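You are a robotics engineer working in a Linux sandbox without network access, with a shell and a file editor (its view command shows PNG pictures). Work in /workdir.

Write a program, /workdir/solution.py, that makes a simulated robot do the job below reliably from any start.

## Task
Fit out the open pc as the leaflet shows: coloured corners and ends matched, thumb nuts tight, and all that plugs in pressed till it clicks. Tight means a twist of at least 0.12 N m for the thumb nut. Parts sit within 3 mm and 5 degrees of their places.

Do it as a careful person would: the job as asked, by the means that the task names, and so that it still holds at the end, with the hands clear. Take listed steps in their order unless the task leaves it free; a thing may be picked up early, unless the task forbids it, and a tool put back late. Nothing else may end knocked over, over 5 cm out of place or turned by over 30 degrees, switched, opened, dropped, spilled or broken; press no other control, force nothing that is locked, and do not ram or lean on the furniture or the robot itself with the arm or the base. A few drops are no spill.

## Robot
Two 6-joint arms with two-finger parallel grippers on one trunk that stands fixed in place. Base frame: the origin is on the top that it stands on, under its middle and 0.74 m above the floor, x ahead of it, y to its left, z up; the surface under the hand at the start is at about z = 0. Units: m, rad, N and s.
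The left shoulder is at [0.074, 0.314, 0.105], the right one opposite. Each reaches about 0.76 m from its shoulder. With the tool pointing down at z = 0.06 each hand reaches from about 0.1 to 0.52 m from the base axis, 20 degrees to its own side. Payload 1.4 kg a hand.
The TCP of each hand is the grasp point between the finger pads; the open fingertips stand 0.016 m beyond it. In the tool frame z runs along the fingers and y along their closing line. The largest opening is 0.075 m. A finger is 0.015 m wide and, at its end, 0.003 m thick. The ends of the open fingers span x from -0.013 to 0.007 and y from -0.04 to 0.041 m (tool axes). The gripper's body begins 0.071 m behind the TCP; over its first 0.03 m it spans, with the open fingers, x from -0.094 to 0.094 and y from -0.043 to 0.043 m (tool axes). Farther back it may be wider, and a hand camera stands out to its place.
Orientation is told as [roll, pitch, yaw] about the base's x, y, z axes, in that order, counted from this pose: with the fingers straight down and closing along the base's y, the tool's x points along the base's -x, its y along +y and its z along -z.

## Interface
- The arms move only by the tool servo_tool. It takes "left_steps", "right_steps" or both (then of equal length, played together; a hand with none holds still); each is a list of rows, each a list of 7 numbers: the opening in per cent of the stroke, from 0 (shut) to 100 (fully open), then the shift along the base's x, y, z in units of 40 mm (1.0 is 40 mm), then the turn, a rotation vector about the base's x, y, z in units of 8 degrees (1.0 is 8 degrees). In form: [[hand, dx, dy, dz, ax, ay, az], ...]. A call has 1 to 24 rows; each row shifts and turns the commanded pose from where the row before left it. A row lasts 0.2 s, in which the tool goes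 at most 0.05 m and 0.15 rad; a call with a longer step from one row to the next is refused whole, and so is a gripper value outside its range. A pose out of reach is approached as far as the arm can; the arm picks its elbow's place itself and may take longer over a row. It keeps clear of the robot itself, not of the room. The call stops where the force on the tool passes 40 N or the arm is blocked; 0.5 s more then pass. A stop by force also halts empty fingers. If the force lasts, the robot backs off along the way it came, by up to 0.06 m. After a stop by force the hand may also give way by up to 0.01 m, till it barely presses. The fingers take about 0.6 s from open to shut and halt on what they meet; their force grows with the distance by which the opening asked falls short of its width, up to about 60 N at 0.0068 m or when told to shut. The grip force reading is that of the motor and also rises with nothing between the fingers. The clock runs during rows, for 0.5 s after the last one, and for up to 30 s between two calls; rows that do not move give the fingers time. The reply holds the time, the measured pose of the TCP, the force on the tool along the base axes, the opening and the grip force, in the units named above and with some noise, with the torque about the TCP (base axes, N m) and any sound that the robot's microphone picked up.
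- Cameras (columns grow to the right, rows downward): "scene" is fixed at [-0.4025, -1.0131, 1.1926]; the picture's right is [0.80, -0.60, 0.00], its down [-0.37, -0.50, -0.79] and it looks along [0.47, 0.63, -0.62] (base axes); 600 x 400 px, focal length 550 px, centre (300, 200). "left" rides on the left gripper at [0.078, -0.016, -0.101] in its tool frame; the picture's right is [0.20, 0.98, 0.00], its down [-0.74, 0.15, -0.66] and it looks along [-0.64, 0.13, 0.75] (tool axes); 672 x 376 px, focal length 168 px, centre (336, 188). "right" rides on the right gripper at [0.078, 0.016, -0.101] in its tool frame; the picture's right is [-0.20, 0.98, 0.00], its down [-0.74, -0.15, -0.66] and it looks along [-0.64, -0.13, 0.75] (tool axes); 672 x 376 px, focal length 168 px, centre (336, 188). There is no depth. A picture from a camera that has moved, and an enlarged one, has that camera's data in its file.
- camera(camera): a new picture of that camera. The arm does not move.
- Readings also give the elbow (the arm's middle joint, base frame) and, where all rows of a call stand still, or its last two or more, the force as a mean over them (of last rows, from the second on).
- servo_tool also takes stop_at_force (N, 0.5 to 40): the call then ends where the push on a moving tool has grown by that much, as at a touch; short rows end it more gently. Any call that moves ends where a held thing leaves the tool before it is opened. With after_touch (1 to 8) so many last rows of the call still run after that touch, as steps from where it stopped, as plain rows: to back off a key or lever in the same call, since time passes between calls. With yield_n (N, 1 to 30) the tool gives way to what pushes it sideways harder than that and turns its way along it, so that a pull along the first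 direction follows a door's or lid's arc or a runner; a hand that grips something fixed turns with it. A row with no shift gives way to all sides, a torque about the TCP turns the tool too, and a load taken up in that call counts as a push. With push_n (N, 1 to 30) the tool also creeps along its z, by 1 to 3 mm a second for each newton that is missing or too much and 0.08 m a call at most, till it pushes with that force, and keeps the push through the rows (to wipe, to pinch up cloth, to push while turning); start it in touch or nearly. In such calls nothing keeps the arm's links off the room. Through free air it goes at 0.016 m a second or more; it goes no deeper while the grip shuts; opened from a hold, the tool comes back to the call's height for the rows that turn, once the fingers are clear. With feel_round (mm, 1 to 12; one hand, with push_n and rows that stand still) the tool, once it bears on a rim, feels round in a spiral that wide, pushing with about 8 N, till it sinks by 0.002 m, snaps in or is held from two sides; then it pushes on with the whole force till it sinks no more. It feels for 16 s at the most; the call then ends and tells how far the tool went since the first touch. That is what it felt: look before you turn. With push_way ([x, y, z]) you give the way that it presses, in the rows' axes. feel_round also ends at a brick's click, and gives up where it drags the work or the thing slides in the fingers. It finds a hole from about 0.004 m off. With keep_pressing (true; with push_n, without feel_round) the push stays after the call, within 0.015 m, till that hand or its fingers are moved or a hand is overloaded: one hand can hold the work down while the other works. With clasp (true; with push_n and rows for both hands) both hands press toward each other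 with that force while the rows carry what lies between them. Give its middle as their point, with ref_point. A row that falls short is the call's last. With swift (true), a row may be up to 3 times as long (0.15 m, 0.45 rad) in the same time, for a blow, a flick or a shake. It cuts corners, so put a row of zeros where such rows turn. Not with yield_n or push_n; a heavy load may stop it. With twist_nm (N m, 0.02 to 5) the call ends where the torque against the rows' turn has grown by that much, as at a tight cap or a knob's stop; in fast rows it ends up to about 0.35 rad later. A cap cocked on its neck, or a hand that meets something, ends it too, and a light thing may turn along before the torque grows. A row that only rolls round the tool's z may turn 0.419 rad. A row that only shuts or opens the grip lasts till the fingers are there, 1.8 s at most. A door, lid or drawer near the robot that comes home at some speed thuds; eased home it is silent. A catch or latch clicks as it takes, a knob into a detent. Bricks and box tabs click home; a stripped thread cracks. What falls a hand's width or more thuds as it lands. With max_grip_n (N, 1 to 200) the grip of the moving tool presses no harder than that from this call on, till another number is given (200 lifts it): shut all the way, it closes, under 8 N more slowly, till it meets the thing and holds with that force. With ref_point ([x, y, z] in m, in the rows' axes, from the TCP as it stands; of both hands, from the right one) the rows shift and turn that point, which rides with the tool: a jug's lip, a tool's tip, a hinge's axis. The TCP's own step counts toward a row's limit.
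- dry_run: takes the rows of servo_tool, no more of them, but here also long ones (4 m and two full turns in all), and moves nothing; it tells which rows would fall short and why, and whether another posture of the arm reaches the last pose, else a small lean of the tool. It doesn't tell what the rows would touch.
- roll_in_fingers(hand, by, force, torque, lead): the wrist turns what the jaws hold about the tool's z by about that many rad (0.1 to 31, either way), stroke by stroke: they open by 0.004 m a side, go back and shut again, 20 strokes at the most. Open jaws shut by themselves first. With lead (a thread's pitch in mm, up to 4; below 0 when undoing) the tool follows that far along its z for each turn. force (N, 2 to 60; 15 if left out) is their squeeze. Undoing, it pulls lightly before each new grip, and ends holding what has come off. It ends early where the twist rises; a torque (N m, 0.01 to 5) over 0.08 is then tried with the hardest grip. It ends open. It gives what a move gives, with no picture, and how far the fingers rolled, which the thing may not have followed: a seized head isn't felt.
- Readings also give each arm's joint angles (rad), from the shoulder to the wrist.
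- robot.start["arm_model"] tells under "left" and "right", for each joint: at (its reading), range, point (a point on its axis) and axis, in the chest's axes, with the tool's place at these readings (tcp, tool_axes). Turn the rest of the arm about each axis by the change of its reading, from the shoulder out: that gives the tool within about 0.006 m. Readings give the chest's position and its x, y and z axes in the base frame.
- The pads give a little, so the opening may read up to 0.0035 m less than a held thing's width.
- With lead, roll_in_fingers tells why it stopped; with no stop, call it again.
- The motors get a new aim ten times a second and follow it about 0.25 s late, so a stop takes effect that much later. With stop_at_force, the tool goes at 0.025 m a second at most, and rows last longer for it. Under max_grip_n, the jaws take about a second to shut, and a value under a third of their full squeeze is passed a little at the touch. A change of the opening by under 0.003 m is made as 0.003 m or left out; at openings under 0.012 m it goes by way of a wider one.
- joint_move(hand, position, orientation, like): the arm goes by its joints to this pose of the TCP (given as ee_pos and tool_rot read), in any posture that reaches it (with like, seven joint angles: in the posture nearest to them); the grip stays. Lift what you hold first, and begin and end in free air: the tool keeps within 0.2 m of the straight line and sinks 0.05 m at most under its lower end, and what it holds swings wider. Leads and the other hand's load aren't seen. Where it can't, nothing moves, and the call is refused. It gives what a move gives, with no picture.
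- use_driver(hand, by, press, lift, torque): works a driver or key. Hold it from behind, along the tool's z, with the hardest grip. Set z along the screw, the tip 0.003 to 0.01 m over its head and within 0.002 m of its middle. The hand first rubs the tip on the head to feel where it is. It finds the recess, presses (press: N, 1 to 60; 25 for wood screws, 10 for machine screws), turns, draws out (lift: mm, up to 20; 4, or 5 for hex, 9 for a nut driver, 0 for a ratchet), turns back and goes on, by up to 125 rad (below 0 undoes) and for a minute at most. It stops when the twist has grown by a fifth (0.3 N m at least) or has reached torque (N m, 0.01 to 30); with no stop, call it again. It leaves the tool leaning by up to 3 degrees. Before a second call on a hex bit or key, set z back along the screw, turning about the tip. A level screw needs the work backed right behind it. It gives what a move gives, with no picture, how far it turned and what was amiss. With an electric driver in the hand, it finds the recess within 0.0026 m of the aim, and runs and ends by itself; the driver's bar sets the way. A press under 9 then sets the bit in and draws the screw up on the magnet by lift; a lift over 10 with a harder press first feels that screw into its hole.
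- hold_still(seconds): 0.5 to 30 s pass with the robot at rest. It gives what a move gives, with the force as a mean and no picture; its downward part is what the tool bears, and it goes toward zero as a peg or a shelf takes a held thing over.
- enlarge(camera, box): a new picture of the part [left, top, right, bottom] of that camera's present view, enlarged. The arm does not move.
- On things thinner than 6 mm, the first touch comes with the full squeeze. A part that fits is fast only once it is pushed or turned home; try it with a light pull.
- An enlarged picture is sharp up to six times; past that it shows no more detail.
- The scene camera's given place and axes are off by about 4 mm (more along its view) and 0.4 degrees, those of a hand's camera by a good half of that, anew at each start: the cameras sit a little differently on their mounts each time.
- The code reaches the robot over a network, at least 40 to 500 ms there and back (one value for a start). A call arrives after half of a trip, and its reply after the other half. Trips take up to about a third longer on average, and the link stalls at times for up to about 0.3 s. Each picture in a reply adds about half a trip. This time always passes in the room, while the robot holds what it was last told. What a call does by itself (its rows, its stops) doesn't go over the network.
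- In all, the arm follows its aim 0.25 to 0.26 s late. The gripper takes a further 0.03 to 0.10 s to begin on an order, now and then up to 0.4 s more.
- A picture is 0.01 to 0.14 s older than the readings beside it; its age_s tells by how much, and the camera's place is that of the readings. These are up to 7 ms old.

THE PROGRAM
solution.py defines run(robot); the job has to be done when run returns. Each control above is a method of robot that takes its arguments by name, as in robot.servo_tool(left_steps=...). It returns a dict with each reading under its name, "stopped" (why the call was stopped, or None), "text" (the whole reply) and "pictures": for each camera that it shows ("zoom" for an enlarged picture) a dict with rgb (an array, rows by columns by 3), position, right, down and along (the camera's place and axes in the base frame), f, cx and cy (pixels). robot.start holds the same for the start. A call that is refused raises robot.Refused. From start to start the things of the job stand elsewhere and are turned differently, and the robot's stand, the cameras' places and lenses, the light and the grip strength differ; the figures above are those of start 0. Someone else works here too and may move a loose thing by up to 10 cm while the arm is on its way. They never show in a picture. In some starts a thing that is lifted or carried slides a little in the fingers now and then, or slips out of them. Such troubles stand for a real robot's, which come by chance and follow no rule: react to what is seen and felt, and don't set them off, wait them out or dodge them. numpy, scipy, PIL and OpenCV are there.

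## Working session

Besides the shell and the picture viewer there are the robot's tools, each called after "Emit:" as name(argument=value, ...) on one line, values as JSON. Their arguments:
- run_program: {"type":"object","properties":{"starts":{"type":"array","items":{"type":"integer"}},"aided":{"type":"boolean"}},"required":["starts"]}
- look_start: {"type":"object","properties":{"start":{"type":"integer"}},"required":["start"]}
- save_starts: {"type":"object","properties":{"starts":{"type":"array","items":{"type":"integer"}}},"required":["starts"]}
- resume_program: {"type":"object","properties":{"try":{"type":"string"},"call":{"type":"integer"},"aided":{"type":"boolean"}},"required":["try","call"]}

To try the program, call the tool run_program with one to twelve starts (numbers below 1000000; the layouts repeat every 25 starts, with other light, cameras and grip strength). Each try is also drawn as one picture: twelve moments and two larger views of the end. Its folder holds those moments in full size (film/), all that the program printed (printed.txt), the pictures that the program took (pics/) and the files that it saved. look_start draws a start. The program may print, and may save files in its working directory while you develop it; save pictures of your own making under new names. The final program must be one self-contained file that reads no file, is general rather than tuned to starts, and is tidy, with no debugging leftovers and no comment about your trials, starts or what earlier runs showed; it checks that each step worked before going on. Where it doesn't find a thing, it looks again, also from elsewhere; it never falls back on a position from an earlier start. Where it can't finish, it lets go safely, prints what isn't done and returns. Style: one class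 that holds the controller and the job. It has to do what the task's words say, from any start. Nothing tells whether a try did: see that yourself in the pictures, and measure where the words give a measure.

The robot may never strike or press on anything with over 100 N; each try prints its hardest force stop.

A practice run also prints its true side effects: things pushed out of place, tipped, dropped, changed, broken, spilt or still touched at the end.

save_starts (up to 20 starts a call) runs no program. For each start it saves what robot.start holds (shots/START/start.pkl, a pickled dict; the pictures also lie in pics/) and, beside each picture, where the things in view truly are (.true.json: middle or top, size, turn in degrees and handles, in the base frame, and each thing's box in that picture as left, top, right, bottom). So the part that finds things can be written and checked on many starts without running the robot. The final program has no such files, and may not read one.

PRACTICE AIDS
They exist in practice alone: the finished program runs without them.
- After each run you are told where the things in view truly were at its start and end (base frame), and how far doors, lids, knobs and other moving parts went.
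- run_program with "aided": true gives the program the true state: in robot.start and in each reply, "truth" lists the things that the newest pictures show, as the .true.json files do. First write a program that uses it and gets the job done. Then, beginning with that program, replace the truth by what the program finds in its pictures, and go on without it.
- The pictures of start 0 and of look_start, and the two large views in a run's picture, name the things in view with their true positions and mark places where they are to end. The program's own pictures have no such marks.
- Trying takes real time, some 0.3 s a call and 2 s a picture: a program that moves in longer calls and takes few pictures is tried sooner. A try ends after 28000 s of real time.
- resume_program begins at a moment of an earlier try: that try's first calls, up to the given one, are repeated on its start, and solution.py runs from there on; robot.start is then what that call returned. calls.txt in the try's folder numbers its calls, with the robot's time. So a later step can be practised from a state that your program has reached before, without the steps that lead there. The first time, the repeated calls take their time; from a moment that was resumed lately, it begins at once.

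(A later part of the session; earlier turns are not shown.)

Emit:
run_program(starts=[81,67,77,79,80,66,69,72,73,68,64,75])

```text
start 81: the program ran to its end; ended at 1037 s after 506 calls; force stops 0; side effects: none; picture: runs/058_start81/film.png
truly, at the start (base frame, m): processor middle [0.193, -0.212, 0.023], turned -85.0 degrees; large heat sink middle [0.083, -0.114, 0.018], turned 165.0 degrees; white case fan middle [0.198, -0.318, 0.036], turned -85.0 degrees; power supply middle [0.462, -0.195, 0.028], turned -5.0 degrees; thumb nut middle [0.494, -0.275, 0.008], turned -21.0 degrees; thumb nut middle [0.564, -0.289, 0.008], turned -13.0 degrees; thumb nut middle [0.203, 0.1, 0.008], turned -128.0 degrees; thumb nut middle [0.591, -0.342, 0.008], turned 178.0 degrees; red cooler fan middle [0.445, -0.356, 0.008], turned -80.0 degrees; small heat sink middle [0.613, -0.242, 0.01], turned -179.0 degrees; memory module middle [0.27, 0.326, 0.029], turned -92.0 degrees; memory module middle [0.314, 0.325, 0.029], turned -92.0 degrees; graphics card middle [0.504, 0.417, 0.013], turned -178.0 degrees; network card middle [0.165, 0.296, 0.006], turned 63.0 degrees; disk drive middle [0.457, 0.319, 0.046], turned -92.0 degrees; disk drive middle [0.503, 0.317, 0.046], turned -92.0 degrees
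truly, at the end (base frame, m): large heat sink middle [0.418, 0.066, 0.041], turned -91.0 degrees; white case fan middle [0.198, -0.318, 0.036], turned -85.0 degrees; power supply middle [0.462, -0.195, 0.028], turned -5.0 degrees; thumb nut middle [0.456, 0.103, 0.053], turned 46.0 degrees; thumb nut middle [0.381, 0.103, 0.053], turned -52.0 degrees; thumb nut middle [0.456, 0.028, 0.053], turned 61.0 degrees; thumb nut middle [0.381, 0.028, 0.053], turned 42.0 degrees; red cooler fan middle [0.445, -0.356, 0.008], turned -80.0 degrees; small heat sink middle [0.613, -0.242, 0.01], turned -179.0 degrees; memory module middle [0.27, 0.326, 0.029], turned -92.0 degrees; memory module middle [0.314, 0.325, 0.029], turned -92.0 degrees; graphics card middle [0.504, 0.417, 0.013], turned -178.0 degrees; network card middle [0.165, 0.296, 0.006], turned 63.0 degrees; disk drive middle [0.457, 0.319, 0.046], turned -92.0 degrees; disk drive middle [0.503, 0.317, 0.046], turned -92.0 degrees; one key cap middle [0.279, -0.436, 0.006], turned -71.0 degrees
RESULT 0.0:49 1.0:49 2.0:87 2.1:138/1 2.2:72 2.3:97 calls 506 time 1037 cpu 53

start 67: the program ran to its end; ended at 843 s after 453 calls; force stops 0; side effects: none; picture: runs/058_start67/film.png
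truly, at the start (base frame, m): processor middle [0.261, -0.354, 0.023], turned -90.0 degrees; large heat sink middle [0.402, -0.383, 0.018], turned 85.0 degrees; white case fan middle [0.257, -0.46, 0.036], turned -90.0 degrees; power supply middle [0.499, -0.39, 0.028], turned 1.0 degrees; thumb nut middle [0.257, -0.293, 0.011], turned 64.0 degrees; thumb nut middle [0.176, -0.217, 0.008], turned 131.0 degrees; thumb nut middle [0.182, -0.422, 0.008], turned 136.0 degrees; thumb nut middle [0.164, -0.274, 0.008], turned 65.0 degrees; red cooler fan middle [0.437, -0.511, 0.008], turned 151.0 degrees; small heat sink middle [0.621, -0.379, 0.01], turned -144.0 degrees; memory module middle [0.254, 0.165, 0.029], turned -95.0 degrees; memory module middle [0.297, 0.161, 0.029], turned -95.0 degrees; graphics card middle [0.168, 0.039, 0.008], turned 25.0 degrees; network card middle [0.165, 0.182, 0.006], turned 1.0 degrees; disk drive middle [0.441, 0.148, 0.046], turned -95.0 degrees; disk drive middle [0.487, 0.143, 0.046], turned -95.0 degrees
truly, at the end (base frame, m): large heat sink middle [0.417, -0.085, 0.041], turned 90.0 degrees; white case fan middle [0.258, -0.46, 0.036], turned -90.0 degrees; power supply middle [0.499, -0.39, 0.028], turned 1.0 degrees; thumb nut middle [0.455, -0.047, 0.053], turned 130.0 degrees; thumb nut middle [0.455, -0.122, 0.053], turned -42.0 degrees; thumb nut middle [0.38, -0.122, 0.053], turned 53.0 degrees; thumb nut middle [0.38, -0.047, 0.053], turned 6.0 degrees; red cooler fan middle [0.437, -0.511, 0.008], turned 151.0 degrees; small heat sink middle [0.621, -0.379, 0.01], turned -144.0 degrees; memory module middle [0.254, 0.165, 0.029], turned -95.0 degrees; memory module middle [0.297, 0.161, 0.029], turned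 -95.0 degrees; graphics card middle [0.168, 0.039, 0.008], turned 25.0 degrees; network card middle [0.165, 0.182, 0.006], turned 1.0 degrees; disk drive middle [0.441, 0.148, 0.046], turned -95.0 degrees; disk drive middle [0.487, 0.143, 0.046], turned -95.0 degrees; purple usb lead middle [0.212, 0.46, 0.003]
RESULT 0.0:44 1.0:56 2.0:57 2.1:73 2.2:75 2.3:134 calls 453 time 843 cpu 63

start 77: the program ran to its end; ended at 920 s after 406 calls; force stops 0; side effects: none; picture: runs/058_start77/film.png
truly, at the start (base frame, m): processor middle [0.261, -0.154, 0.023], turned -90.0 degrees; large heat sink middle [0.401, -0.177, 0.018], turned -83.0 degrees; white case fan middle [0.257, -0.26, 0.036], turned -90.0 degrees; power supply middle [0.635, -0.216, 0.028], turned -10.0 degrees; thumb nut middle [0.179, 0.059, 0.008], turned -43.0 degrees; thumb nut middle [0.121, -0.033, 0.008], turned -115.0 degrees; thumb nut middle [0.384, -0.319, 0.008], turned -4.0 degrees; thumb nut middle [0.496, -0.151, 0.008], turned -138.0 degrees; red cooler fan middle [0.516, -0.278, 0.008], turned 139.0 degrees; small heat sink middle [0.187, -0.155, 0.01], turned -164.0 degrees; memory module middle [0.257, 0.367, 0.029], turned -97.0 degrees; memory module middle [0.301, 0.362, 0.029], turned -97.0 degrees; graphics card middle [0.512, 0.139, 0.008], turned 89.0 degrees; network card middle [0.198, 0.318, 0.006], turned 78.0 degrees; disk drive middle [0.444, 0.344, 0.046], turned -97.0 degrees; disk drive middle [0.489, 0.338, 0.046], turned -97.0 degrees
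truly, at the end (base frame, m): large heat sink middle [0.417, 0.116, 0.042], turned -90.0 degrees; white case fan middle [0.257, -0.26, 0.036], turned -90.0 degrees; power supply middle [0.635, -0.216, 0.028], turned -10.0 degrees; thumb nut middle [0.455, 0.078, 0.053], turned -136.0 degrees; thumb nut middle [0.455, 0.153, 0.053], turned -135.0 degrees; thumb nut middle [0.38, 0.153, 0.053], turned -46.0 degrees; thumb nut middle [0.38, 0.078, 0.053], turned 46.0 degrees; red cooler fan middle [0.516, -0.278, 0.008], turned 139.0 degrees; small heat sink middle [0.187, -0.155, 0.01], turned -164.0 degrees; memory module middle [0.257, 0.367, 0.029], turned -97.0 degrees; memory module middle [0.301, 0.362, 0.029], turned -97.0 degrees; graphics card middle [0.512, 0.139, 0.008], turned 89.0 degrees; network card middle [0.198, 0.318, 0.006], turned 78.0 degrees; disk drive middle [0.444, 0.344, 0.046], turned -97.0 degrees; disk drive middle [0.489, 0.338, 0.046], turned -97.0 degrees; three key cap middle [0.279, -0.436, 0.006], turned -68.0 degrees
RESULT 0.0:44 1.0:54 2.0:46 2.1:62 2.2:65 2.3:121 calls 406 time 920 cpu 49

start 79: the program ran to its end; ended at 1126 s after 558 calls; force stops 0; side effects: none; picture: runs/058_start79/film.png
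truly, at the start (base frame, m): processor middle [0.261, -0.054, 0.023], turned -90.0 degrees; large heat sink middle [0.396, -0.079, 0.018], turned -86.0 degrees; white case fan middle [0.257, -0.16, 0.036], turned -90.0 degrees; power supply middle [0.58, -0.166, 0.028], turned -128.0 degrees; thumb nut middle [0.122, 0.147, 0.008], turned -135.0 degrees; thumb nut middle [0.198, -0.246, 0.008], turned 167.0 degrees; thumb nut middle [0.138, -0.188, 0.008], turned 29.0 degrees; thumb nut middle [0.5, -0.077, 0.008], turned -67.0 degrees; red cooler fan middle [0.097, -0.069, 0.008], turned 23.0 degrees; small heat sink middle [0.377, -0.196, 0.01], turned -99.0 degrees; memory module middle [0.273, 0.416, 0.029], turned -88.0 degrees; memory module middle [0.317, 0.417, 0.029], turned -88.0 degrees; graphics card middle [0.413, 0.421, 0.043], turned -88.0 degrees; network card middle [0.17, 0.375, 0.006], turned 111.0 degrees; disk drive middle [0.461, 0.422, 0.046], turned -88.0 degrees; disk drive middle [0.507, 0.423, 0.046], turned -88.0 degrees
truly, at the end (base frame, m): large heat sink middle [0.417, 0.215, 0.042], turned -90.0 degrees; white case fan middle [0.257, -0.16, 0.036], turned -90.0 degrees; power supply middle [0.58, -0.166, 0.028], turned -128.0 degrees; thumb nut middle [0.122, 0.147, 0.008], turned -135.0 degrees; thumb nut middle [0.19, 0.038, 0.019], turned 47.0 degrees; thumb nut middle [0.456, 0.252, 0.053], turned 117.0 degrees; thumb nut middle [0.455, 0.177, 0.053], turned -137.0 degrees; red cooler fan middle [0.097, -0.069, 0.008], turned 23.0 degrees; small heat sink middle [0.377, -0.196, 0.01], turned -99.0 degrees; memory module middle [0.273, 0.416, 0.029], turned -88.0 degrees; memory module middle [0.317, 0.417, 0.029],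 turned -88.0 degrees; graphics card middle [0.413, 0.421, 0.043], turned -88.0 degrees; network card middle [0.17, 0.375, 0.006], turned 111.0 degrees; disk drive middle [0.461, 0.422, 0.046], turned -88.0 degrees; disk drive middle [0.507, 0.423, 0.046], turned -88.0 degrees; two key cap middle [0.276, -0.392, 0.006], turned -108.0 degrees
RESULT 0.0:105 1.0:46 2.0:75 2.1:58 2.2:CAP calls 559 time 1126 cpu 63

start 80: the program ran to its end; ended at 1119 s after 483 calls; force stops 0; side effects: none; picture: runs/058_start80/film.png
truly, at the start (base frame, m): processor middle [0.261, -0.154, 0.023], turned -90.0 degrees; large heat sink middle [0.41, -0.164, 0.018], turned -90.0 degrees; power supply middle [0.504, -0.137, 0.028], turned -1.0 degrees; thumb nut middle [0.212, 0.003, 0.008], turned -167.0 degrees; thumb nut middle [0.196, -0.245, 0.008], turned 156.0 degrees; thumb nut middle [0.166, 0.084, 0.008], turned -144.0 degrees; red cooler fan middle [0.486, -0.264, 0.008], turned 127.0 degrees; small heat sink middle [0.116, -0.149, 0.01], turned 83.0 degrees; memory module middle [0.271, 0.36, 0.029], turned -89.0 degrees; memory module middle [0.315, 0.36, 0.029], turned -89.0 degrees; graphics card middle [0.182, 0.182, 0.008], turned -12.0 degrees; network card middle [0.171, 0.36, 0.006], turned -108.0 degrees; disk drive middle [0.459, 0.362, 0.046], turned -89.0 degrees; disk drive middle [0.505, 0.363, 0.046], turned -89.0 degrees; slotted foam holder middle [0.389, 0.361, 0.014], turned -89.0 degrees; plus key cap middle [0.424, -0.381, 0.006], turned -82.0 degrees
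truly, at the end (base frame, m): large heat sink middle [0.417, 0.114, 0.042], turned -91.0 degrees; white case fan middle [0.257, -0.26, 0.036], turned -90.0 degrees; power supply middle [0.504, -0.137, 0.028], turned -1.0 degrees; thumb nut middle [0.38, 0.152, 0.053], turned -53.0 degrees; thumb nut middle [0.455, 0.152, 0.053], turned -162.0 degrees; thumb nut middle [0.455, 0.077, 0.053], turned -139.0 degrees; thumb nut middle [0.38, 0.077, 0.053], turned 74.0 degrees; red cooler fan middle [0.486, -0.264, 0.008], turned 127.0 degrees; memory module middle [0.271, 0.36, 0.029], turned -89.0 degrees; memory module middle [0.315, 0.36, 0.029], turned -89.0 degrees; graphics card middle [0.182, 0.182, 0.008], turned -12.0 degrees; network card middle [0.171, 0.36, 0.006], turned -108.0 degrees; disk drive middle [0.459, 0.362, 0.046], turned -89.0 degrees; disk drive middle [0.505, 0.363, 0.046], turned -89.0 degrees; three key cap middle [0.279, -0.436, 0.006], turned -68.0 degrees; one key cap middle [0.279, -0.386, 0.006], turned -71.0 degrees
RESULT 0.0:48 1.0:61 2.0:53 2.1:88 2.2:101 2.3:118 calls 483 time 1119 cpu 62

start 66: the program ran to its end; ended at 1004 s after 519 calls; force stops 0; side effects: none; picture: runs/058_start66/film.png
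truly, at the start (base frame, m): processor middle [0.272, 0.167, 0.023], turned -91.0 degrees; large heat sink middle [0.428, 0.149, 0.018], turned -95.0 degrees; white case fan middle [0.267, 0.061, 0.036], turned -91.0 degrees; power supply middle [0.637, 0.058, 0.028], turned -36.0 degrees; thumb nut middle [0.172, 0.45, 0.008], turned -118.0 degrees; thumb nut middle [0.093, 0.101, 0.008], turned 174.0 degrees; thumb nut middle [0.018, 0.134, 0.008], turned 142.0 degrees; thumb nut middle [0.181, 0.167, 0.008], turned 89.0 degrees; red cooler fan middle [0.39, 0.004, 0.008], turned -94.0 degrees; small heat sink middle [0.558, 0.076, 0.01], turned -75.0 degrees; memory module middle [0.249, 0.642, 0.029], turned -89.0 degrees; memory module middle [0.292, 0.643, 0.029], turned -89.0 degrees; graphics card middle [0.16, 0.511, 0.008], turned 3.0 degrees; network card middle [0.17, 0.665, 0.006], turned -163.0 degrees; disk drive middle [0.436, 0.645, 0.046], turned -89.0 degrees; disk drive middle [0.482, 0.646, 0.046], turned -89.0 degrees
truly, at the end (base frame, m): processor middle [0.418, 0.416, 0.022], turned -90.0 degrees; large heat sink middle [0.418, 0.415, 0.042], turned -90.0 degrees; white case fan middle [0.267, 0.061, 0.036], turned -91.0 degrees; power supply middle [0.637, 0.058, 0.028], turned -36.0 degrees; thumb nut middle [0.38, 0.378, 0.053], turned 46.0 degrees; thumb nut middle [0.455, 0.453, 0.053], turned 161.0 degrees; thumb nut middle [0.38, 0.453, 0.053], turned -115.0 degrees; thumb nut middle [0.455, 0.378, 0.053], turned 73.0 degrees; red cooler fan middle [0.39, 0.004, 0.008], turned -94.0 degrees; small heat sink middle [0.558, 0.076, 0.01], turned -75.0 degrees; memory module middle [0.249, 0.642, 0.029], turned -89.0 degrees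; memory module middle [0.292, 0.643, 0.029], turned -89.0 degrees; graphics card middle [0.16, 0.511, 0.008], turned 3.0 degrees; network card middle [0.17, 0.665, 0.006], turned -163.0 degrees; disk drive middle [0.436, 0.645, 0.046], turned -89.0 degrees; disk drive middle [0.482, 0.646, 0.046], turned -89.0 degrees
RESULT 0.0:40 1.0:52 2.0:51 2.1:143/1 2.2:111 2.3:107 calls 519 time 1004 cpu 52

start 69: the program ran to its end; ended at 978 s after 537 calls; force stops 0; side effects: none; picture: runs/058_start69/film.png
truly, at the start (base frame, m): large heat sink middle [0.418, -0.194, 0.018], turned -87.0 degrees; white case fan middle [0.257, -0.26, 0.036], turned -90.0 degrees; power supply middle [0.52, -0.332, 0.028], turned -94.0 degrees; thumb nut middle [0.203, 0.039, 0.008], turned -9.0 degrees; thumb nut middle [0.515, 0.033, 0.008], turned 89.0 degrees; thumb nut middle [0.191, -0.347, 0.008], turned 36.0 degrees; thumb nut middle [0.328, -0.144, 0.015], turned 2.0 degrees; small heat sink middle [0.619, -0.231, 0.01], turned -169.0 degrees; memory module middle [0.218, 0.352, 0.029], turned -79.0 degrees; memory module middle [0.261, 0.36, 0.029], turned -79.0 degrees; graphics card middle [0.355, 0.379, 0.043], turned -79.0 degrees; network card middle [0.175, 0.117, 0.006], turned -79.0 degrees; disk drive middle [0.403, 0.387, 0.046], turned -79.0 degrees; disk drive middle [0.448, 0.395, 0.046], turned -79.0 degrees; plus key cap middle [0.424, -0.381, 0.006], turned -82.0 degrees; slotted foam holder middle [0.334, 0.374, 0.014], turned -79.0 degrees
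truly, at the end (base frame, m): large heat sink middle [0.419, 0.115, 0.042], turned -90.0 degrees; white case fan middle [0.257, -0.26, 0.036], turned -90.0 degrees; power supply middle [0.52, -0.332, 0.028], turned -94.0 degrees; thumb nut middle [0.456, 0.077, 0.053], turned -47.0 degrees; thumb nut middle [0.381, 0.152, 0.053], turned 81.0 degrees; thumb nut middle [0.142, -0.312, 0.008], turned -56.0 degrees; thumb nut middle [0.456, 0.152, 0.053], turned 46.0 degrees; red cooler fan middle [0.149, -0.222, 0.008], turned -168.0 degrees; small heat sink middle [0.619, -0.231, 0.01], turned -169.0 degrees; memory module middle [0.218, 0.352, 0.029], turned -79.0 degrees; memory module middle [0.261, 0.36, 0.029], turned -79.0 degrees; graphics card middle [0.355, 0.379, 0.043], turned -79.0 degrees; disk drive middle [0.403, 0.387, 0.046], turned -79.0 degrees; disk drive middle [0.448, 0.395, 0.046], turned -79.0 degrees; three key cap middle [0.279, -0.436, 0.006], turned -68.0 degrees; one key cap middle [0.279, -0.386, 0.006], turned -71.0 degrees
RESULT 0.0:42 1.0:65 2.0:234/3 2.1:75 2.2:103/1 2.3:CAP calls 538 time 978 cpu 73

start 72: the program ran to its end; ended at 1055 s after 538 calls; force stops 0; side effects: none; picture: runs/058_start72/film.png
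truly, at the start (base frame, m): processor middle [0.275, -0.087, 0.023], turned -90.0 degrees; large heat sink middle [0.427, -0.069, 0.018], turned -78.0 degrees; white case fan middle [0.271, -0.193, 0.036], turned -90.0 degrees; power supply middle [0.572, -0.124, 0.028], turned 93.0 degrees; thumb nut middle [0.115, -0.071, 0.008], turned -63.0 degrees; thumb nut middle [0.222, 0.161, 0.008], turned 46.0 degrees; thumb nut middle [0.51, 0.028, 0.008], turned 26.0 degrees; thumb nut middle [0.448, -0.222, 0.008], turned -166.0 degrees; red cooler fan middle [0.156, 0.089, 0.008], turned 76.0 degrees; small heat sink middle [0.465, -0.154, 0.01], turned -179.0 degrees; memory module middle [0.259, 0.475, 0.029], turned -90.0 degrees; memory module middle [0.303, 0.475, 0.029], turned -90.0 degrees; graphics card middle [0.189, 0.432, 0.008], turned 97.0 degrees; network card middle [0.18, 0.282, 0.006], turned -125.0 degrees; disk drive middle [0.447, 0.476, 0.046], turned -90.0 degrees; disk drive middle [0.493, 0.477, 0.046], turned -90.0 degrees
truly, at the end (base frame, m): large heat sink middle [0.417, 0.215, 0.042], turned -90.0 degrees; power supply middle [0.572, -0.124, 0.028], turned 93.0 degrees; thumb nut middle [0.455, 0.178, 0.053], turned -39.0 degrees; thumb nut middle [0.455, 0.253, 0.053], turned -128.0 degrees; thumb nut middle [0.38, 0.253, 0.053], turned -132.0 degrees; thumb nut middle [0.448, -0.222, 0.008], turned -166.0 degrees; red cooler fan middle [0.154, 0.092, 0.008], turned 77.0 degrees; small heat sink middle [0.465, -0.154, 0.01], turned -179.0 degrees; memory module middle [0.258, 0.48, 0.029], turned -90.0 degrees; memory module middle [0.302, 0.481, 0.029], turned -90.0 degrees; graphics card middle [0.189, 0.432, 0.008],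 turned 97.0 degrees; network card middle [0.18, 0.282, 0.006], turned -125.0 degrees; disk drive middle [0.445, 0.483, 0.046], turned -89.0 degrees; disk drive middle [0.491, 0.482, 0.046], turned -90.0 degrees; two key cap middle [0.276, -0.392, 0.006], turned -108.0 degrees; three key cap middle [0.279, -0.336, 0.006], turned -68.0 degrees
RESULT 0.0:44 1.0:46 2.0:44 2.1:70 2.2:306/2 2.3:CAP calls 539 time 1055 cpu 65

start 73: the program ran to its end; ended at 956 s after 505 calls; force stops 0; side effects: none; picture: runs/058_start73/film.png
truly, at the start (base frame, m): large heat sink middle [0.406, -0.156, 0.018], turned -71.0 degrees; white case fan middle [0.253, -0.265, 0.036], turned -90.0 degrees; power supply middle [0.561, -0.239, 0.028], turned 144.0 degrees; thumb nut middle [0.187, 0.08, 0.008], turned -140.0 degrees; thumb nut middle [0.475, -0.245, 0.008], turned -157.0 degrees; thumb nut middle [0.126, -0.144, 0.008], turned -14.0 degrees; thumb nut middle [0.18, -0.017, 0.008], turned 154.0 degrees; red cooler fan middle [0.382, -0.263, 0.008], turned -90.0 degrees; small heat sink middle [0.445, -0.338, 0.01], turned 175.0 degrees; memory module middle [0.276, 0.363, 0.029], turned -89.0 degrees; memory module middle [0.32, 0.364, 0.029], turned -89.0 degrees; graphics card middle [0.389, 0.234, 0.024], turned 0.0 degrees; network card middle [0.165, 0.311, 0.006], turned 171.0 degrees; disk drive middle [0.463, 0.367, 0.046], turned -89.0 degrees; disk drive middle [0.509, 0.367, 0.046], turned -89.0 degrees; slotted foam holder middle [0.394, 0.365, 0.014], turned -89.0 degrees
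truly, at the end (base frame, m): large heat sink middle [0.418, 0.116, 0.042], turned -90.0 degrees; white case fan middle [0.253, -0.265, 0.036], turned -90.0 degrees; power supply middle [0.561, -0.239, 0.028], turned 144.0 degrees; thumb nut middle [0.455, 0.077, 0.053], turned 51.0 degrees; thumb nut middle [0.38, 0.077, 0.053], turned 41.0 degrees; thumb nut middle [0.455, 0.152, 0.053], turned 44.0 degrees; thumb nut middle [0.38, 0.152, 0.053], turned 91.0 degrees; red cooler fan middle [0.382, -0.263, 0.008], turned -90.0 degrees; small heat sink middle [0.445, -0.338, 0.01], turned 175.0 degrees; memory module middle [0.276, 0.363, 0.029], turned -89.0 degrees; memory module middle [0.32, 0.364, 0.029], turned -89.0 degrees; graphics card middle [0.389, 0.235, 0.024], turned 0.0 degrees; network card middle [0.165, 0.311, 0.006], turned 171.0 degrees; disk drive middle [0.463, 0.367, 0.046], turned -89.0 degrees; disk drive middle [0.509, 0.367, 0.046], turned -89.0 degrees; three key cap middle [0.279, -0.436, 0.006], turned -68.0 degrees
RESULT 0.0:45 1.0:57 2.0:94/2 2.1:137/1 2.2:68 2.3:90 calls 505 time 956 cpu 55

start 68: the program ran to its end; ended at 1082 s after 552 calls; force stops 0; side effects: none; picture: runs/058_start68/film.png
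truly, at the start (base frame, m): processor middle [0.182, 0.026, 0.023], turned -87.0 degrees; large heat sink middle [0.411, 0.034, 0.018], turned -82.0 degrees; white case fan middle [0.183, -0.08, 0.036], turned -87.0 degrees; power supply middle [0.505, 0.052, 0.028], turned 1.0 degrees; thumb nut middle [0.154, 0.318, 0.008], turned -46.0 degrees; thumb nut middle [0.348, -0.113, 0.008], turned -127.0 degrees; thumb nut middle [0.498, 0.134, 0.008], turned 100.0 degrees; thumb nut middle [0.163, 0.247, 0.008], turned -133.0 degrees; red cooler fan middle [0.535, -0.115, 0.008], turned -48.0 degrees; small heat sink middle [0.572, -0.005, 0.01], turned -8.0 degrees; memory module middle [0.133, 0.514, 0.029], turned -91.0 degrees; memory module middle [0.177, 0.513, 0.029], turned -91.0 degrees; graphics card middle [0.092, 0.596, 0.013], turned -127.0 degrees; network card middle [0.218, 0.516, 0.039], turned -91.0 degrees; disk drive middle [0.321, 0.51, 0.046], turned -91.0 degrees; disk drive middle [0.367, 0.509, 0.046], turned -91.0 degrees
truly, at the end (base frame, m): large heat sink middle [0.417, 0.316, 0.042], turned -90.0 degrees; power supply middle [0.505, 0.051, 0.028], turned 1.0 degrees; thumb nut middle [0.312, -0.006, 0.008], turned -155.0 degrees; thumb nut middle [0.455, 0.353, 0.053], turned -130.0 degrees; thumb nut middle [0.38, 0.353, 0.053], turned -62.0 degrees; thumb nut middle [0.455, 0.278, 0.053], turned -2.0 degrees; red cooler fan middle [0.535, -0.115, 0.008], turned -48.0 degrees; small heat sink middle [0.572, -0.005, 0.01], turned -8.0 degrees; memory module middle [0.133, 0.514, 0.029], turned -91.0 degrees; memory module middle [0.177, 0.513, 0.029], turned -91.0 degrees; graphics card middle [0.092, 0.596, 0.013], turned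 -127.0 degrees; network card middle [0.218, 0.516, 0.039], turned -91.0 degrees; disk drive middle [0.321, 0.51, 0.046], turned -91.0 degrees; disk drive middle [0.367, 0.509, 0.046], turned -91.0 degrees; slotted foam holder middle [0.251, 0.512, 0.014], turned -91.0 degrees; number pad middle [0.366, -0.39, 0.008], turned -90.0 degrees
RESULT 0.0:49 1.0:52 2.0:63 2.1:108 2.2:149/1 2.3:CAP calls 553 time 1082 cpu 106

start 64: the program ran to its end; ended at 1539 s after 540 calls; force stops 0; side effects: none; picture: runs/058_start64/film.png
truly, at the start (base frame, m): processor middle [0.273, 0.132, 0.023], turned -89.0 degrees; large heat sink middle [0.122, 0.136, 0.018], turned -18.0 degrees; white case fan middle [0.27, 0.026, 0.036], turned -89.0 degrees; power supply middle [0.473, 0.12, 0.028], turned -24.0 degrees; thumb nut middle [0.158, 0.235, 0.008], turned 56.0 degrees; thumb nut middle [0.396, 0.136, 0.008], turned 92.0 degrees; thumb nut middle [0.151, 0.277, 0.008], turned -119.0 degrees; red cooler fan middle [0.405, 0.004, 0.008], turned 33.0 degrees; small heat sink middle [0.534, 0.017, 0.01], turned -4.0 degrees; memory module middle [0.198, 0.72, 0.029], turned -111.0 degrees; memory module middle [0.239, 0.704, 0.029], turned -111.0 degrees; graphics card middle [0.511, 0.473, 0.008], turned -90.0 degrees; network card middle [0.161, 0.433, 0.006], turned -65.0 degrees; disk drive middle [0.373, 0.652, 0.046], turned -111.0 degrees; disk drive middle [0.416, 0.635, 0.046], turned -111.0 degrees; number pad middle [0.366, -0.29, 0.008], turned -90.0 degrees
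truly, at the end (base frame, m): large heat sink middle [0.417, 0.415, 0.041], turned 90.0 degrees; power supply middle [0.473, 0.12, 0.028], turned -24.0 degrees; thumb nut middle [0.455, 0.378, 0.049], turned 32.0 degrees; thumb nut middle [0.455, 0.453, 0.049], turned -171.0 degrees; thumb nut middle [0.38, 0.453, 0.049], turned -57.0 degrees; thumb nut middle [0.151, 0.278, 0.008], turned -123.0 degrees; red cooler fan middle [0.405, 0.004, 0.008], turned 33.0 degrees; small heat sink middle [0.534, 0.017, 0.01], turned -4.0 degrees; memory module middle [0.198, 0.72, 0.029], turned -111.0 degrees; memory module middle [0.239, 0.704, 0.029], turned -111.0 degrees; graphics card middle [0.511, 0.473, 0.008], turned -90.0 degrees; network card middle [0.161, 0.433, 0.006], turned -65.0 degrees; disk drive middle [0.373, 0.652, 0.046], turned -111.0 degrees; disk drive middle [0.416, 0.635, 0.046], turned -111.0 degrees; open pc middle [0.368, 0.37, 0.02], turned -90.0 degrees; number pad middle [0.366, -0.29, 0.008], turned -90.0 degrees
RESULT 0.0:47 1.0:43 2.0:130 2.1:135 2.2:147 2.3:CAP calls 541 time 1539 cpu 66

start 75: the program ran to its end; ended at 1391 s after 553 calls; force stops 0; side effects: none; picture: runs/058_start75/film.png
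truly, at the start (base frame, m): processor middle [0.266, -0.085, 0.023], turned -94.0 degrees; large heat sink middle [0.41, -0.112, 0.018], turned -90.0 degrees; power supply middle [0.502, -0.119, 0.028], turned -2.0 degrees; thumb nut middle [0.201, 0.102, 0.008], turned 88.0 degrees; thumb nut middle [0.42, -0.264, 0.008], turned -79.0 degrees; thumb nut middle [0.107, 0.056, 0.008], turned -118.0 degrees; thumb nut middle [0.215, -0.149, 0.011], turned -163.0 degrees; small heat sink middle [0.383, -0.207, 0.01], turned -91.0 degrees; memory module middle [0.212, 0.428, 0.029], turned -93.0 degrees; memory module middle [0.256, 0.425, 0.029], turned -93.0 degrees; graphics card middle [0.352, 0.421, 0.043], turned -93.0 degrees; network card middle [0.573, 0.384, 0.006], turned 8.0 degrees; disk drive middle [0.4, 0.418, 0.046], turned -93.0 degrees; disk drive middle [0.445, 0.415, 0.046], turned -93.0 degrees; plus key cap middle [0.424, -0.331, 0.006], turned -82.0 degrees; num lock key cap middle [0.348, -0.334, 0.006], turned -108.0 degrees
truly, at the end (base frame, m): large heat sink middle [0.418, 0.166, 0.041], turned -90.0 degrees; power supply middle [0.502, -0.119, 0.028], turned -2.0 degrees; thumb nut middle [0.455, 0.128, 0.049], turned 120.0 degrees; thumb nut middle [0.38, 0.203, 0.049], turned 166.0 degrees; thumb nut middle [0.455, 0.203, 0.049], turned -146.0 degrees; thumb nut middle [0.152, 0.037, 0.019], turned -44.0 degrees; red cooler fan middle [0.616, -0.173, 0.008], turned 65.0 degrees; small heat sink middle [0.383, -0.207, 0.01], turned -91.0 degrees; memory module middle [0.212, 0.428, 0.029], turned -93.0 degrees; memory module middle [0.256, 0.425, 0.029], turned -93.0 degrees; graphics card middle [0.352, 0.421, 0.043], turned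 -93.0 degrees; network card middle [0.573, 0.384, 0.006], turned 8.0 degrees; disk drive middle [0.4, 0.418, 0.046], turned -93.0 degrees; disk drive middle [0.445, 0.415, 0.046], turned -93.0 degrees; two key cap middle [0.276, -0.442, 0.006], turned -108.0 degrees; three key cap middle [0.279, -0.386, 0.006], turned -68.0 degrees
RESULT 0.0:52 1.0:55 2.0:113 2.1:89 2.2:120 2.3:CAP calls 554 time 1391 cpu 46
```

```bash
cd /workdir && for s in 81 79 66 69 72 73 68; do echo == $s; grep -n "Trying\|CRASH\|FAILED\|PC MOVED" runs/058_start$s/printed.txt | cut -c1-160; done; echo; grep -h "^.\{0,20\}felt" runs/058_start*/printed.txt | cut -c1-250 | head -60
```

```text
== 81
== 79
== 66
== 69
== 72
== 73
== 68
```

```bash
cd /workdir && ls runs/058_start81 | head -30; cat exp/dev.py | cut -c1-220 | head -120
```

```text
calls.txt
film
film.png
log.txt
pics
printed.txt
raw.pk
solution.py
state_0057_after_0_0.pkl
state_0106_after_1_0.pkl
state_0193_after_2_0.pkl
state_0208_trouble.pkl
state_0331_after_2_1.pkl
state_0403_after_2_2.pkl
state_0500_after_2_3.pkl
v0017_inspect0.jpg
v0026_load0.jpg
v0031_base0.jpg
v0032_base0.jpg
v0032_load0.jpg
v0032_load1.jpg
v0037_base0.jpg
v0038_base0.jpg
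v0038_load0.jpg
v0038_load1.jpg
v0050_base0.jpg
v0051_base0.jpg
v0051_load0.jpg
v0051_load1.jpg
v0056_base0.jpg

# ---- development harness
import pickle as _pk, time as _tm, os as _os, sys as _sys, resource as _rs, glob as _gl, zlib as _zl, traceback as _tb
np.set_printoptions(precision=1, suppress=True, linewidth=200)
class Counter:
    def __init__(s, robot, n=0): s.r=robot; s.n=n; s.start=robot.start; s.Refused=robot.Refused; s.t=0; s.truth={}
    def __getattr__(s, k):
        f=getattr(s.r,k)
        def call(**a):
            s.n+=1
            if s.n>min(CAP): raise Budget('calls')
            r=f(**a); s.t=r.get('time_s',s.t)
            if r.get('heard') and (r['heard']!='snap' or k!='servo_tool' or 1): print('[%d] HEARD'%s.n,r['heard'])
            if r.get('stopped'): print('[%d] STOPPED'%s.n,r['stopped'])
            if 'truth' in r: s.truth=r['truth']
            return r
        return call
def bare(shapes):
    keep=[(s,s.templates) for s in shapes]
    for s in shapes: s.templates={}
    return keep
def save(a, name):
    if not hasattr(a.robot,'n'): return
    d=dict(a.__dict__); d['robot']=d['levels']=None
    keep=bare(list({id(s):s for s in [a.pc.shape]+[k.shape for k in a.kinds]+[t.shape for t in a.things]}.values()))
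    open(f'state_{a.robot.n:04d}_{name}.pkl','wb').write(_zl.compress(_pk.dumps((d, a.robot.n)),1))
    for s,t in keep: s.templates=t
def restore(robot, path):
    raw=open(sorted(_gl.glob(path if path[0]=='/' else '/workdir/runs/'+path))[-1],'rb').read()
    d,n=_pk.loads(raw if raw[0]==0x80 else _zl.decompress(raw)); a=Assembler.__new__(Assembler); a.__dict__=d; a.robot=Counter(robot,n); CUR[0]=a
    a.kinds=part_kinds(); new={k.name:k for k in a.kinds+holder_kinds()}; a.pc.shape=pc_shape(); a.pc.kind=None; a.pc.__dict__.setdefault('astray',False)
    for t in a.things:
        if t.kind: t.kind=tumbled(new[t.kind.name]) if t.kind.leans>1 else new[t.kind.name]; t.shape=t.kind.shape
        t.__dict__.setdefault('last',None); t.__dict__.setdefault('doubted',[]); t.__dict__.setdefault('misses',0); t.__dict__.setdefault('merit',0.3); t.__dict__.setdefault('seat',None)
    for arm in a.arms: arm.__dict__.setdefault('trim',np.zeros(6)); arm.__dict__.setdefault('droop',np.zeros(6))
    for arm in a.arms:
        if arm.load: arm.load.__dict__.setdefault('refused',False); arm.load.__dict__.setdefault('found',0); arm.load.__dict__.setdefault('drifts',[])
    d.setdefault('clicks',0); d['setbacks']=d.get('setbacks') or []; d.setdefault('attempt',None); d.setdefault('clutter',np.where(a.ground>a.fixtures,a.ground,0)[::2,::2])
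    a.chart(); return a
def plot(a, name='map.png'):
    im=relief(a.scene(),a.ground)[...,0]/1e4; im=cv2.applyColorMap(np.uint8(np.clip(np.sqrt(im/.1),0,1)*255),cv2.COLORMAP_TURBO)
    y=int((a.pc.pose[1,3]-MAP_LOW[1])/CELL); cv2.imwrite(name,im[90:460,max(0,y-290):y+290][::-1,::-1])
FORCE_MODE=[None]; LEVEL=1.5; CUR=[None]; LOG=[None]; KEEP=True
def trace(*a,level=1):
    if level<=LEVEL: print('[%d]'%(CUR[0].robot.n if CUR[0] and hasattr(CUR[0].robot,'n') else 0),*a)
AUDIT=[]
def audit(arm,reply):
    if not reply['stopped'] and not any('out of reach' in k for k in reply):
        e=gap(arm.aim,chain(arm.side,arm.joints).tool); _pk.dump((CUR[0].robot.n,arm.side,unchain(arm.side,arm.aim),arm.joints,arm.force,arm.torque,arm.load and arm.load.part.kind.name),open('raw.pk','ab')); AUDIT.append
        trace('audit',np.array(AUDIT[-1]),level=3)
class Budget(Exception): pass
CAP=[10**9,10**9]
def steps(a,b): return gap(a,b)*np.repeat([1/DEG,1/MM],3)
def name_of(shape):
    a=CUR[0]
    return 'pc' if shape is a.pc.shape else next((t.kind.name if t.kind else 'leaflet' for t in a.things if t.shape is shape),None)
def shot(views,shape,frame,others,name):
    n=CUR[0].robot.n
    for k,view in enumerate(views):
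        im=(255*(view.rgb/255.)**0.7).astype(np.uint8)
        for p in outline(view,[(s,inverse(view.pose)@f) for s,f in [(shape,frame)]+view.own+others],1500,4).pixels: im[int(p[1]),int(p[0])]=(255,0,255)
        im=np.ascontiguousarray(im[::-1,::-1,::-1]); cv2.putText(im,'%d %s %s'%(n,name,view.arm.name),(4,16),0,0.6,(0,255,255),1); cv2.imwrite('v%04d_%s%d.jpg'%(n,name,k),im,[1,80])
    if KEEP:
        vs=[dict(rgb=cv2.imencode('.jpg',v.rgb,[1,95])[1],pose=v.pose,tool=v.tool,joints=v.joints,white=v.white,f=v.f,centre=v.centre,size=v.size,arm=v.arm.name) for v in views]
        arms=[dict(joints=x.joints,play=x.play,width=x.width) for x in CUR[0].arms]
        _pk.dump(dict(n=n,name=name,views=vs,arms=arms,shape=name_of(shape),frame=frame,others=[(name_of(s),f) for s,f in others]),open('views.pk','ab'))
def keep_views(a,views,part):
    name='stockviews.pk' if part is None else 'lookviews_%04d_%d.pk'%(a.robot.n,[t is part for t in a.things].index(True))
    _pk.dump([dict(rgb=cv2.imencode('.jpg',v.rgb,[1,93])[1],pose=v.pose,tool=v.tool,joints=v.joints,white=v.white,f=v.f,centre=v.centre,size=v.size,arm=v.arm.name,own=[f for s,f in v.own]) for v in views],open(name,'wb')
    if part is not None: save(a,'look')
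def pick_test(a,name,xy,total):
    parts=[t for t in a.things if t.kind and t.kind.name==name and t.pose is not None]; part=min(parts,key=lambda t:length(t.pose[:2,3]*1e3-xy))
    for t in parts:
        if t is not part: t.kind=Record(**{**vars(t.kind),'name':'spare'})
    CAP[0]=a.robot.n+total; print('== pick',name); k=part.kind
    try: a.persist(lambda: a.advance(k,k.seats[0]) or any(x.load for x in a.arms)); r='held'
    except (Trouble,Budget) as e: r=repr(e)
    CAP[0]=10**9
    return '%s %s at %d/%d; '%(name,r,a.robot.n,len(a.setbacks))
def job(a, only=None, per=450, total=10**9):
    """All steps not yet done; goes on after a failed one."""
    out=[]; CAP[1]=a.robot.n+total
    for i,k in enumerate(a.kinds):
        for j,seat in enumerate(k.seats):
            there=[t for t in a.things if t.kind and t.kind.name==k.name and t.seat is not None and np.abs(t.seat-seat).max()<.005]
            if (only and (i,j) not in only and i not in only) or (there and (not k.proud or getattr(there[0],'tight',0))): continue
            if a.robot.n>=CAP[1] or any(x.load for x in a.arms): continue
            n=a.robot.n; print('== %d.%d'%(i,j),k.name); CAP[0]=n+per
            try:
                a.persist(a.advance,k,seat); out.append('%d.%d:%d%s'%(i,j,a.robot.n-n,'/%d'%len(a.setbacks) if a.setbacks else ''))
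                for t in a.things: t.tight=t.seat is not None
            except Exception as e:
                print('FAILED',k.name,repr(e)); out.append('%d.%d:%s'%(i,j,'CAP' if isinstance(e,Budget) else 'FAIL' if isinstance(e,Trouble) else 'CRASH'))
                if not isinstance(e,(Trouble,Budget)): print(_tb.format_exc()[-1100:])
                CAP[0]=a.robot.n+60; CAP[1]+=60*(a.robot.n>CAP[1]); stop=isinstance(e,Budget) and a.robot.n>CAP[1]-61
                try: a.let_go()
                except Exception: print(_tb.format_exc()[-600:])
                if stop: CAP[1]=0
            save(a,'after_%d_%d'%(i,j))
    CAP[:]=10**9,10**9
    a.recover()
    print('audit pct 50 90 99', np.percentile(AUDIT,[50,90,99],axis=0).T.ravel())
    return 'RESULT '+' '.join(out)+' calls %d time %.0f cpu %.0f'%(a.robot.n,a.robot.t,_tm.process_time())
def quietly(f):
    old=_sys.stdout; _sys.stdout=open('log.txt','w',1)
    try: r=f()
    except Exception: r=_tb.format_exc()[-900:]; print(r)
    else: print(r)
    _sys.stdout=old; print(r)
def fresh(robot,only=None,**k):
    a=CUR[0]=Assembler(Counter(robot)); a.wake(); a.persist(a.get_ready); plot(a); save(a,'stock')
    print('pc',a.pc.pose[:2,3]*1e3,' '.join('%s %.2f'%(t.kind.name[:4],t.merit) for t in a.things if t.kind))
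    return job(a,only,**k)
def which(robot):
    import json
    pos=np.array(robot.start['pictures']['scene']['position'])
    table=json.load(open('/workdir/dev/starts.json'))
    L=min(table,key=lambda k:length(np.array(table[k])-pos))
    return int(L) if length(np.array(table[L])-pos)<2e-4 else None
def known(robot):
```

```bash
cd /workdir && for s in 81 79 66 69 72 73 68; do echo == $s; grep -n "Trying\|CRASH\|FAILED\|PC MOVED" runs/058_start$s/log.txt | cut -c1-160; done; echo; grep -h -A0 "felt" runs/058_start*/log.txt | cut -c1-200 | head -40
```

```text
== 81
110:Trying again: the thumb nut was missed by the fingers.
== 79
30:[73] PC MOVED [ 0.   0.   0.1 -6.6  0.1  0. ]
37:[77] PC MOVED [ 0.   0.  -0.   5.7  0.6  0. ]
44:[91] PC MOVED [ 0.   0.  -0.3 -7.8  0.1  0. ]
51:[95] PC MOVED [ 0.   0.   1.6  8.8 -1.4  0. ]
272:FAILED thumb nut Budget('calls')
== 66
128:Trying again: the thumb nut does not go home.
== 69
66:Trying again: the thumb nut is not where it was.
77:Trying again: the thumb nut is not where it was.
102:Trying again: the thumb nut was missed by the fingers.
205:Trying again: the thumb nut was missed by the fingers.
248:FAILED thumb nut Budget('calls')
== 72
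158:[269] PC MOVED [ 0.   0.   0.6 -6.3 -1.3  0. ]
166:[273] PC MOVED [ 0.   0.  -0.4  5.   0.8  0. ]
170:Trying again: the thumb nut does not go home.
243:Trying again: the thumb nut could not be made out in the fingers.
297:FAILED thumb nut Budget('calls')
== 73
62:Trying again: the right arm was held up (right hand out of reach, approached as far as the arm can).
70:Trying again: the right arm was held up (right hand out of reach, approached as far as the arm can).
155:Trying again: the thumb nut does not go home.
== 68
80:[143] PC MOVED [ 0.   0.  -0.  -3.3  4.   0. ]
147:[253] PC MOVED [ 0.   0.  -0.1  3.7 -1.8  0. ]
176:Trying again: the thumb nut is not where it was.
284:FAILED thumb nut Budget('calls')

[206] felt F [-3.2 -0.6 10.4] {'stopped': None, 'time_s': 407.8, "left joints allow a turn about the tool's z of": [0.873, -3.316], 'the left tool went since the first touch': [0.0006, 0.0, -0.0007], 
--
[163] felt F [-4.8 -3.2 11.8] {'stopped': None, 'time_s': 318.9, "left joints allow a turn about the tool's z of": [0.698, -1.396], 'the left tool went since the first touch': [0.0, 0.0001, -0.0004], 
--
[416] felt F [0.  0.1 0.4] {'stopped': 'stopped in row 2 (left hand): it sank and bears again, or is held from two sides; the commanded pose is now the measured one', 'time_s': 772.0, "left joints all
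--
[510] felt F [-0.2 -0.1  0.1] {'stopped': 'stopped in row 2 (left hand): it sank and bears again, or is held from two sides; the commanded pose is now the measured one', 'time_s': 1007.0, "left joints
--
[248] felt F [-0.3 -0.5 10.5] {'stopped': None, 'time_s': 470.8, "left joints allow a turn about the tool's z of": [0.524, -1.222], 'the left tool went since the first touch': [0.0008, -0.0006, -0.000
--
[471] felt F [-4.4  2.4  8.8] {'stopped': None, 'time_s': 893.0, "left joints allow a turn about the tool's z of": [3.665, -0.524], 'the left tool went since the first touch': [0.0001, 0.0004, 0.0], '
--
[490] felt F [-1.6 -0.5 10.5] {'stopped': None, 'time_s': 934.6, "left joints allow a turn about the tool's z of": [3.142, -0.524], 'the left tool went since the first touch': [-0.0001, 0.0, -0.0009],
--
[351] felt F [ 0.2 -1.6 11.1] {'stopped': None, 'time_s': 799.9, "left joints allow a turn about the tool's z of": [0.524, -3.665], 'the left tool went since the first touch': [0.0008, -0.0002, -0.000
--
[371] felt F [ 0.7 -1.6 11.4] {'stopped': None, 'time_s': 850.4, "left joints allow a turn about the tool's z of": [0.524, -3.665], 'the left tool went since the first touch': [0.0005, -0.0002, -0.000
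--
[250] felt F [ 0.2 -1.6 -0.6] {'stopped': 'stopped in row 2 (left hand): it sank and bears again, or is held from two sides; the commanded pose is now the measured one', 'time_s': 575.6, "left joints 
--
[422] felt F [ 1.9  2.3 12.8] {'stopped': None, 'time_s': 983.0, "right joints allow a turn about the tool's z of": [1.92, -2.269], 'the right tool went since the first touch': [0.0005, 0.0002, -0.000
--
[448] felt F [-2.4 -4.4 10.2] {'stopped': None, 'time_s': 1048.8, "right joints allow a turn about the tool's z of": [1.92, -2.269], 'the right tool went since the first touch': [0.0002, 0.0007, -0.00
```

```bash
cd /workdir && sed -n 85,135p runs/058_start66/log.txt | cut -c1-170; echo; sed -n 125,160p runs/058_start73/log.txt | cut -c1-170
```

```text
[151] plan thumb nut holds [24, 18] ends [0.4 inf] cost 5.4 right hand_over
[158] inspect thumb nut found 0.47 merit 0.35 [165.3  -3.6  57.3 -18.5   2.3  57.4] at [184.1 192.4   5.4] rivals 0.15 1.00
[158] plan thumb nut holds [1, 0] ends [0.4 inf] cost 11.8 left hand_over
[158] plan thumb nut holds [4, 0] ends [0.4 inf] cost 11.7 left hand_over
[158] plan thumb nut holds [4, 6] ends [0.4 inf] cost 4.5 left insert
[163] inspect thumb nut found 0.61 merit 0.39 [-0.   5.8  0.2  2.9 -1.1  1.4] at [184.4 191.3   8.6] rivals 0.44
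[163] plan thumb nut holds [1, 0] ends [0.4 inf] cost 11.3 left hand_over
[163] plan thumb nut holds [4, 0] ends [0.4 inf] cost 11.8 left hand_over
[163] plan thumb nut holds [17, 10] ends [0.4 inf] cost 2.2 left insert
[166] inspect thumb nut found 0.57 merit 0.38 [ -0.2  -1.6 165.1  -7.7   1.8  -1.5] at [184.8 192.1   5.4] rivals 0.42 1.00
[166] plan thumb nut holds [1, 0] ends [0.4 inf] cost 11.4 left hand_over
[166] plan thumb nut holds [4, 0] ends [0.4 inf] cost 11.7 left hand_over
[166] plan thumb nut holds [5, 6] ends [0.4 inf] cost 4.5 left insert
[169] inspect thumb nut found 0.62 merit 0.40 [-0.1  3.2  1.8  1.9 -0.6  0.2] at [184.8 192.2   7.4] rivals 0.55
[181]    gauge 0.78 -0.2
[181] load thumb nut views 1 found 0.66 width 15.1 [-0.  -1.2  0.   0.3 -0.1  0.2]
[181] plan thumb nut holds [1] ends [0.4 inf] cost 1.3 left insert
[187]    register left found 0.54 [ 0.   0.3 -0.1] [ 1.3 -0.6 -0.2]
[188]    register right found 0.51 [0. 0. 0.] [0.7 1.6 1.5]
[188]    gauge 0.83 -0.8
[188] load thumb nut views 2 found 0.42 width 15.1 [-0.   2.8  0.  -1.3  0.2  2.5]
[193]    register left found 0.50 [-0.   0.3 -0.2] [ 1.9 -1.5 -0.2]
[194]    register right found 0.50 [0. 0. 0.] [0.7 1.7 1.5]
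[194]    gauge 0.85 0.5
[194] load thumb nut views 2 found 0.35 width 15.1 [ 0.  -0.4 -0.   0.2 -0.1 -0.9]
[202] touch aimed [0. 0.] 
[202]   seen [-0.3  0.4 -0.  -0.9 -0.9 10.6] height 10.7 F [-1.5 -0.8  3.4] rim
[203]    register left found 0.60 [-0.   0.3 -0.1] [ 1.6 -0.2  0.3]
[204]    register right found 0.51 [ 0. -0. -0.] [0.8 1.5 1.6]
[204]    gauge 0.69 -1.0
[204] load thumb nut views 2 found 0.29 width 15.1 [-0.   0.5  0.   0.2  0.1  1.2]
[204]   seen [-0.3 -0.1  0.  -0.3 -1.7 10.2] height 10.2 F [-1.5 -0.8  3.4] rim
[206] felt F [-3.2 -0.6 10.4] {'stopped': None, 'time_s': 407.8, "left joints allow a turn about the tool's z of": [0.873, -3.316], 'the left tool went since the first to
[207] anchored [ 0.2 -0.8  0.3 -3.2 -0.4 -0. ] F [-0.2  0.6 -0.1]
[208]    register left found 0.57 [0.1 0.2 0.5] [1.9 0.1 0. ]
[209]    register right found 0.51 [0.1 0.  0. ] [0.6 1.9 1.7]
[209]    gauge 0.75 0.8
[209] load thumb nut views 2 found 0.39 width 15.1 [ 0.   3.9 -0.  -0.7 -0.3 -1.1]
[209]   seen [-1.  -1.5  0.  -1.3 -1.9 10.9] height 11.1 F [-0.2  0.6 -0.1] rim
[212]    register left found 0.60 [0.  0.3 0. ] [ 1.4 -0.1 -0.4]
[213]    register right found 0.46 [ 0. -0. -0.] [0.4 1.8 1.7]
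[213]    gauge 0.84 0.0
[213] load thumb nut views 2 found 0.28 width 15.1 [ 0.  -0.  -0.  -0.4  0.1  0.6]
Trying again: the thumb nut does not go home.
[215] anchored [ 0.  -0.   0.  -0.6 -0.2  0. ] F [ 0.1 -0.2  0.2]
[219] anchored [-0.  -0.   0.1 -0.   0.3  0. ] F [1.1 0.3 0.3]
[219] plan thumb nut holds [1] ends [0.6 inf] cost 10.0 left hand_over
[225]    register right found 0.52 [-0.1 -0.8 -0.6] [ 1.  -1.6  1.2]
[225]    gauge 0.75 -0.2
[225] load thumb nut views 2 found 0.51 width 15.1 [-0.  -0.7 -0.  -0.3  0.1  0.2]
[228] offer found 0.44 [ 0.1 -0.1  1.  -0.1 -2.3 -1.8]

[224] load thumb nut views 2 found 0.37 width 15.4 [-0.  -1.2 -0.  -0.1 -0.  -0.1]
[226]    register left found 0.41 [-0.2 -0.2 -0.5] [ 1.4 -3.5 -1.5]
[226]    register left found 0.58 [-0.2 -0.2 -0.5] [ 1.3 -2.2 -1.4]
[227]    register right found 0.34 [-0.   0.4  0.1] [ 0.   0.8 -0.3]
[227]    register right found 0.47 [-0.1  0.2 -0.1] [0.2 0.3 1.7]
[227]    gauge 0.00 -8.5
[227] load thumb nut views 2 found 0.33 width 15.4 [-0.   1.3 -0.   0.   0.2  0.1]
[244] touch aimed [0. 0.] 
[244]   seen [-0.4 -0.6 -0.1  0.9  0.4 10.7] height 10.7 F [-0.9  1.9  4. ] rim
[245]    register left found 0.42 [-0.1 -0.3 -0.5] [ 2.2 -3.  -0.1]
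[246]    register right found 0.32 [-0.   0.4  0.1] [-0.3  0.8 -0.5]
[246]    register right found 0.47 [-0.1  0.2 -0.2] [-0.1  0.4  1.2]
[246]    gauge -0.00 -8.5
[246] load thumb nut views 2 found 0.34 width 15.4 [-0.   0.  -0.   0.   0.1  0. ]
[246]   seen [-0.4 -0.8 -0.1  1.8  0.1 12. ] height 12.1 F [-0.9  1.9  4. ] rim
[248] felt F [-0.3 -0.5 10.5] {'stopped': None, 'time_s': 470.8, "left joints allow a turn about the tool's z of": [0.524, -1.222], 'the left tool went since the first to
[249] anchored [-0.3  0.8 -0.   3.  -0.2 -1.9] F [ 2.1 -4.8  1.5]
[250]    register left found 0.41 [-0.2 -0.2 -0.6] [ 0.9 -4.2 -1.2]
[250]    register left found 0.58 [-0.1 -0.2 -0.6] [ 0.8 -0.7 -1.3]
[251]    register right found 0.33 [-0.   0.3  0.1] [-0.5  0.9 -0.4]
[251]    register right found 0.47 [-0.1  0.2 -0.1] [-0.2  0.5  1.2]
[251]    gauge -0.00 -8.5
[251] load thumb nut views 2 found 0.28 width 15.4 [ 0.  -5.3  0.   0.4 -0.2  0.4]
[251]   seen [ 0.6  1.5 -1.2  3.   2.8 11.9] height 12.1 F [ 2.1 -4.8  1.5] 
[254]    register left found 0.39 [-0.3 -0.2 -0.5] [ 1.8 -3.9 -1.4]
[254]    register left found 0.56 [-0.2 -0.3 -0.5] [ 1.6 -0.4 -1.5]
[255]    register right found 0.36 [-0.1  0.3  0.2] [-0.4  1.  -0.4]
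[255]    register right found 0.47 [-0.1  0.4  0.3] [-0.6  1.5 -2.4]
[255]    gauge -0.00 -8.5
[255] load thumb nut views 2 found 0.30 width 15.4 [-0.   0.2 -0.   0.  -0.   0. ]
Trying again: the thumb nut does not go home.
[257] anchored [-0.1  0.  -0.  -0.5  0.3  0.3] F [1.1 0.7 0.4]
[261] anchored [-0.1 -0.1  0.2 -1.7  0.5  0.2] F [-0.2 -0.3 -0.6]
[261] plan thumb nut holds [1] ends [0.6 1.2] cost 9.8 left hand_over
[270]    register right found 0.37 [-0.   0.   0.8] [ 3.7 -1.4  1.4]
[270]    gauge -0.00 -8.5
```

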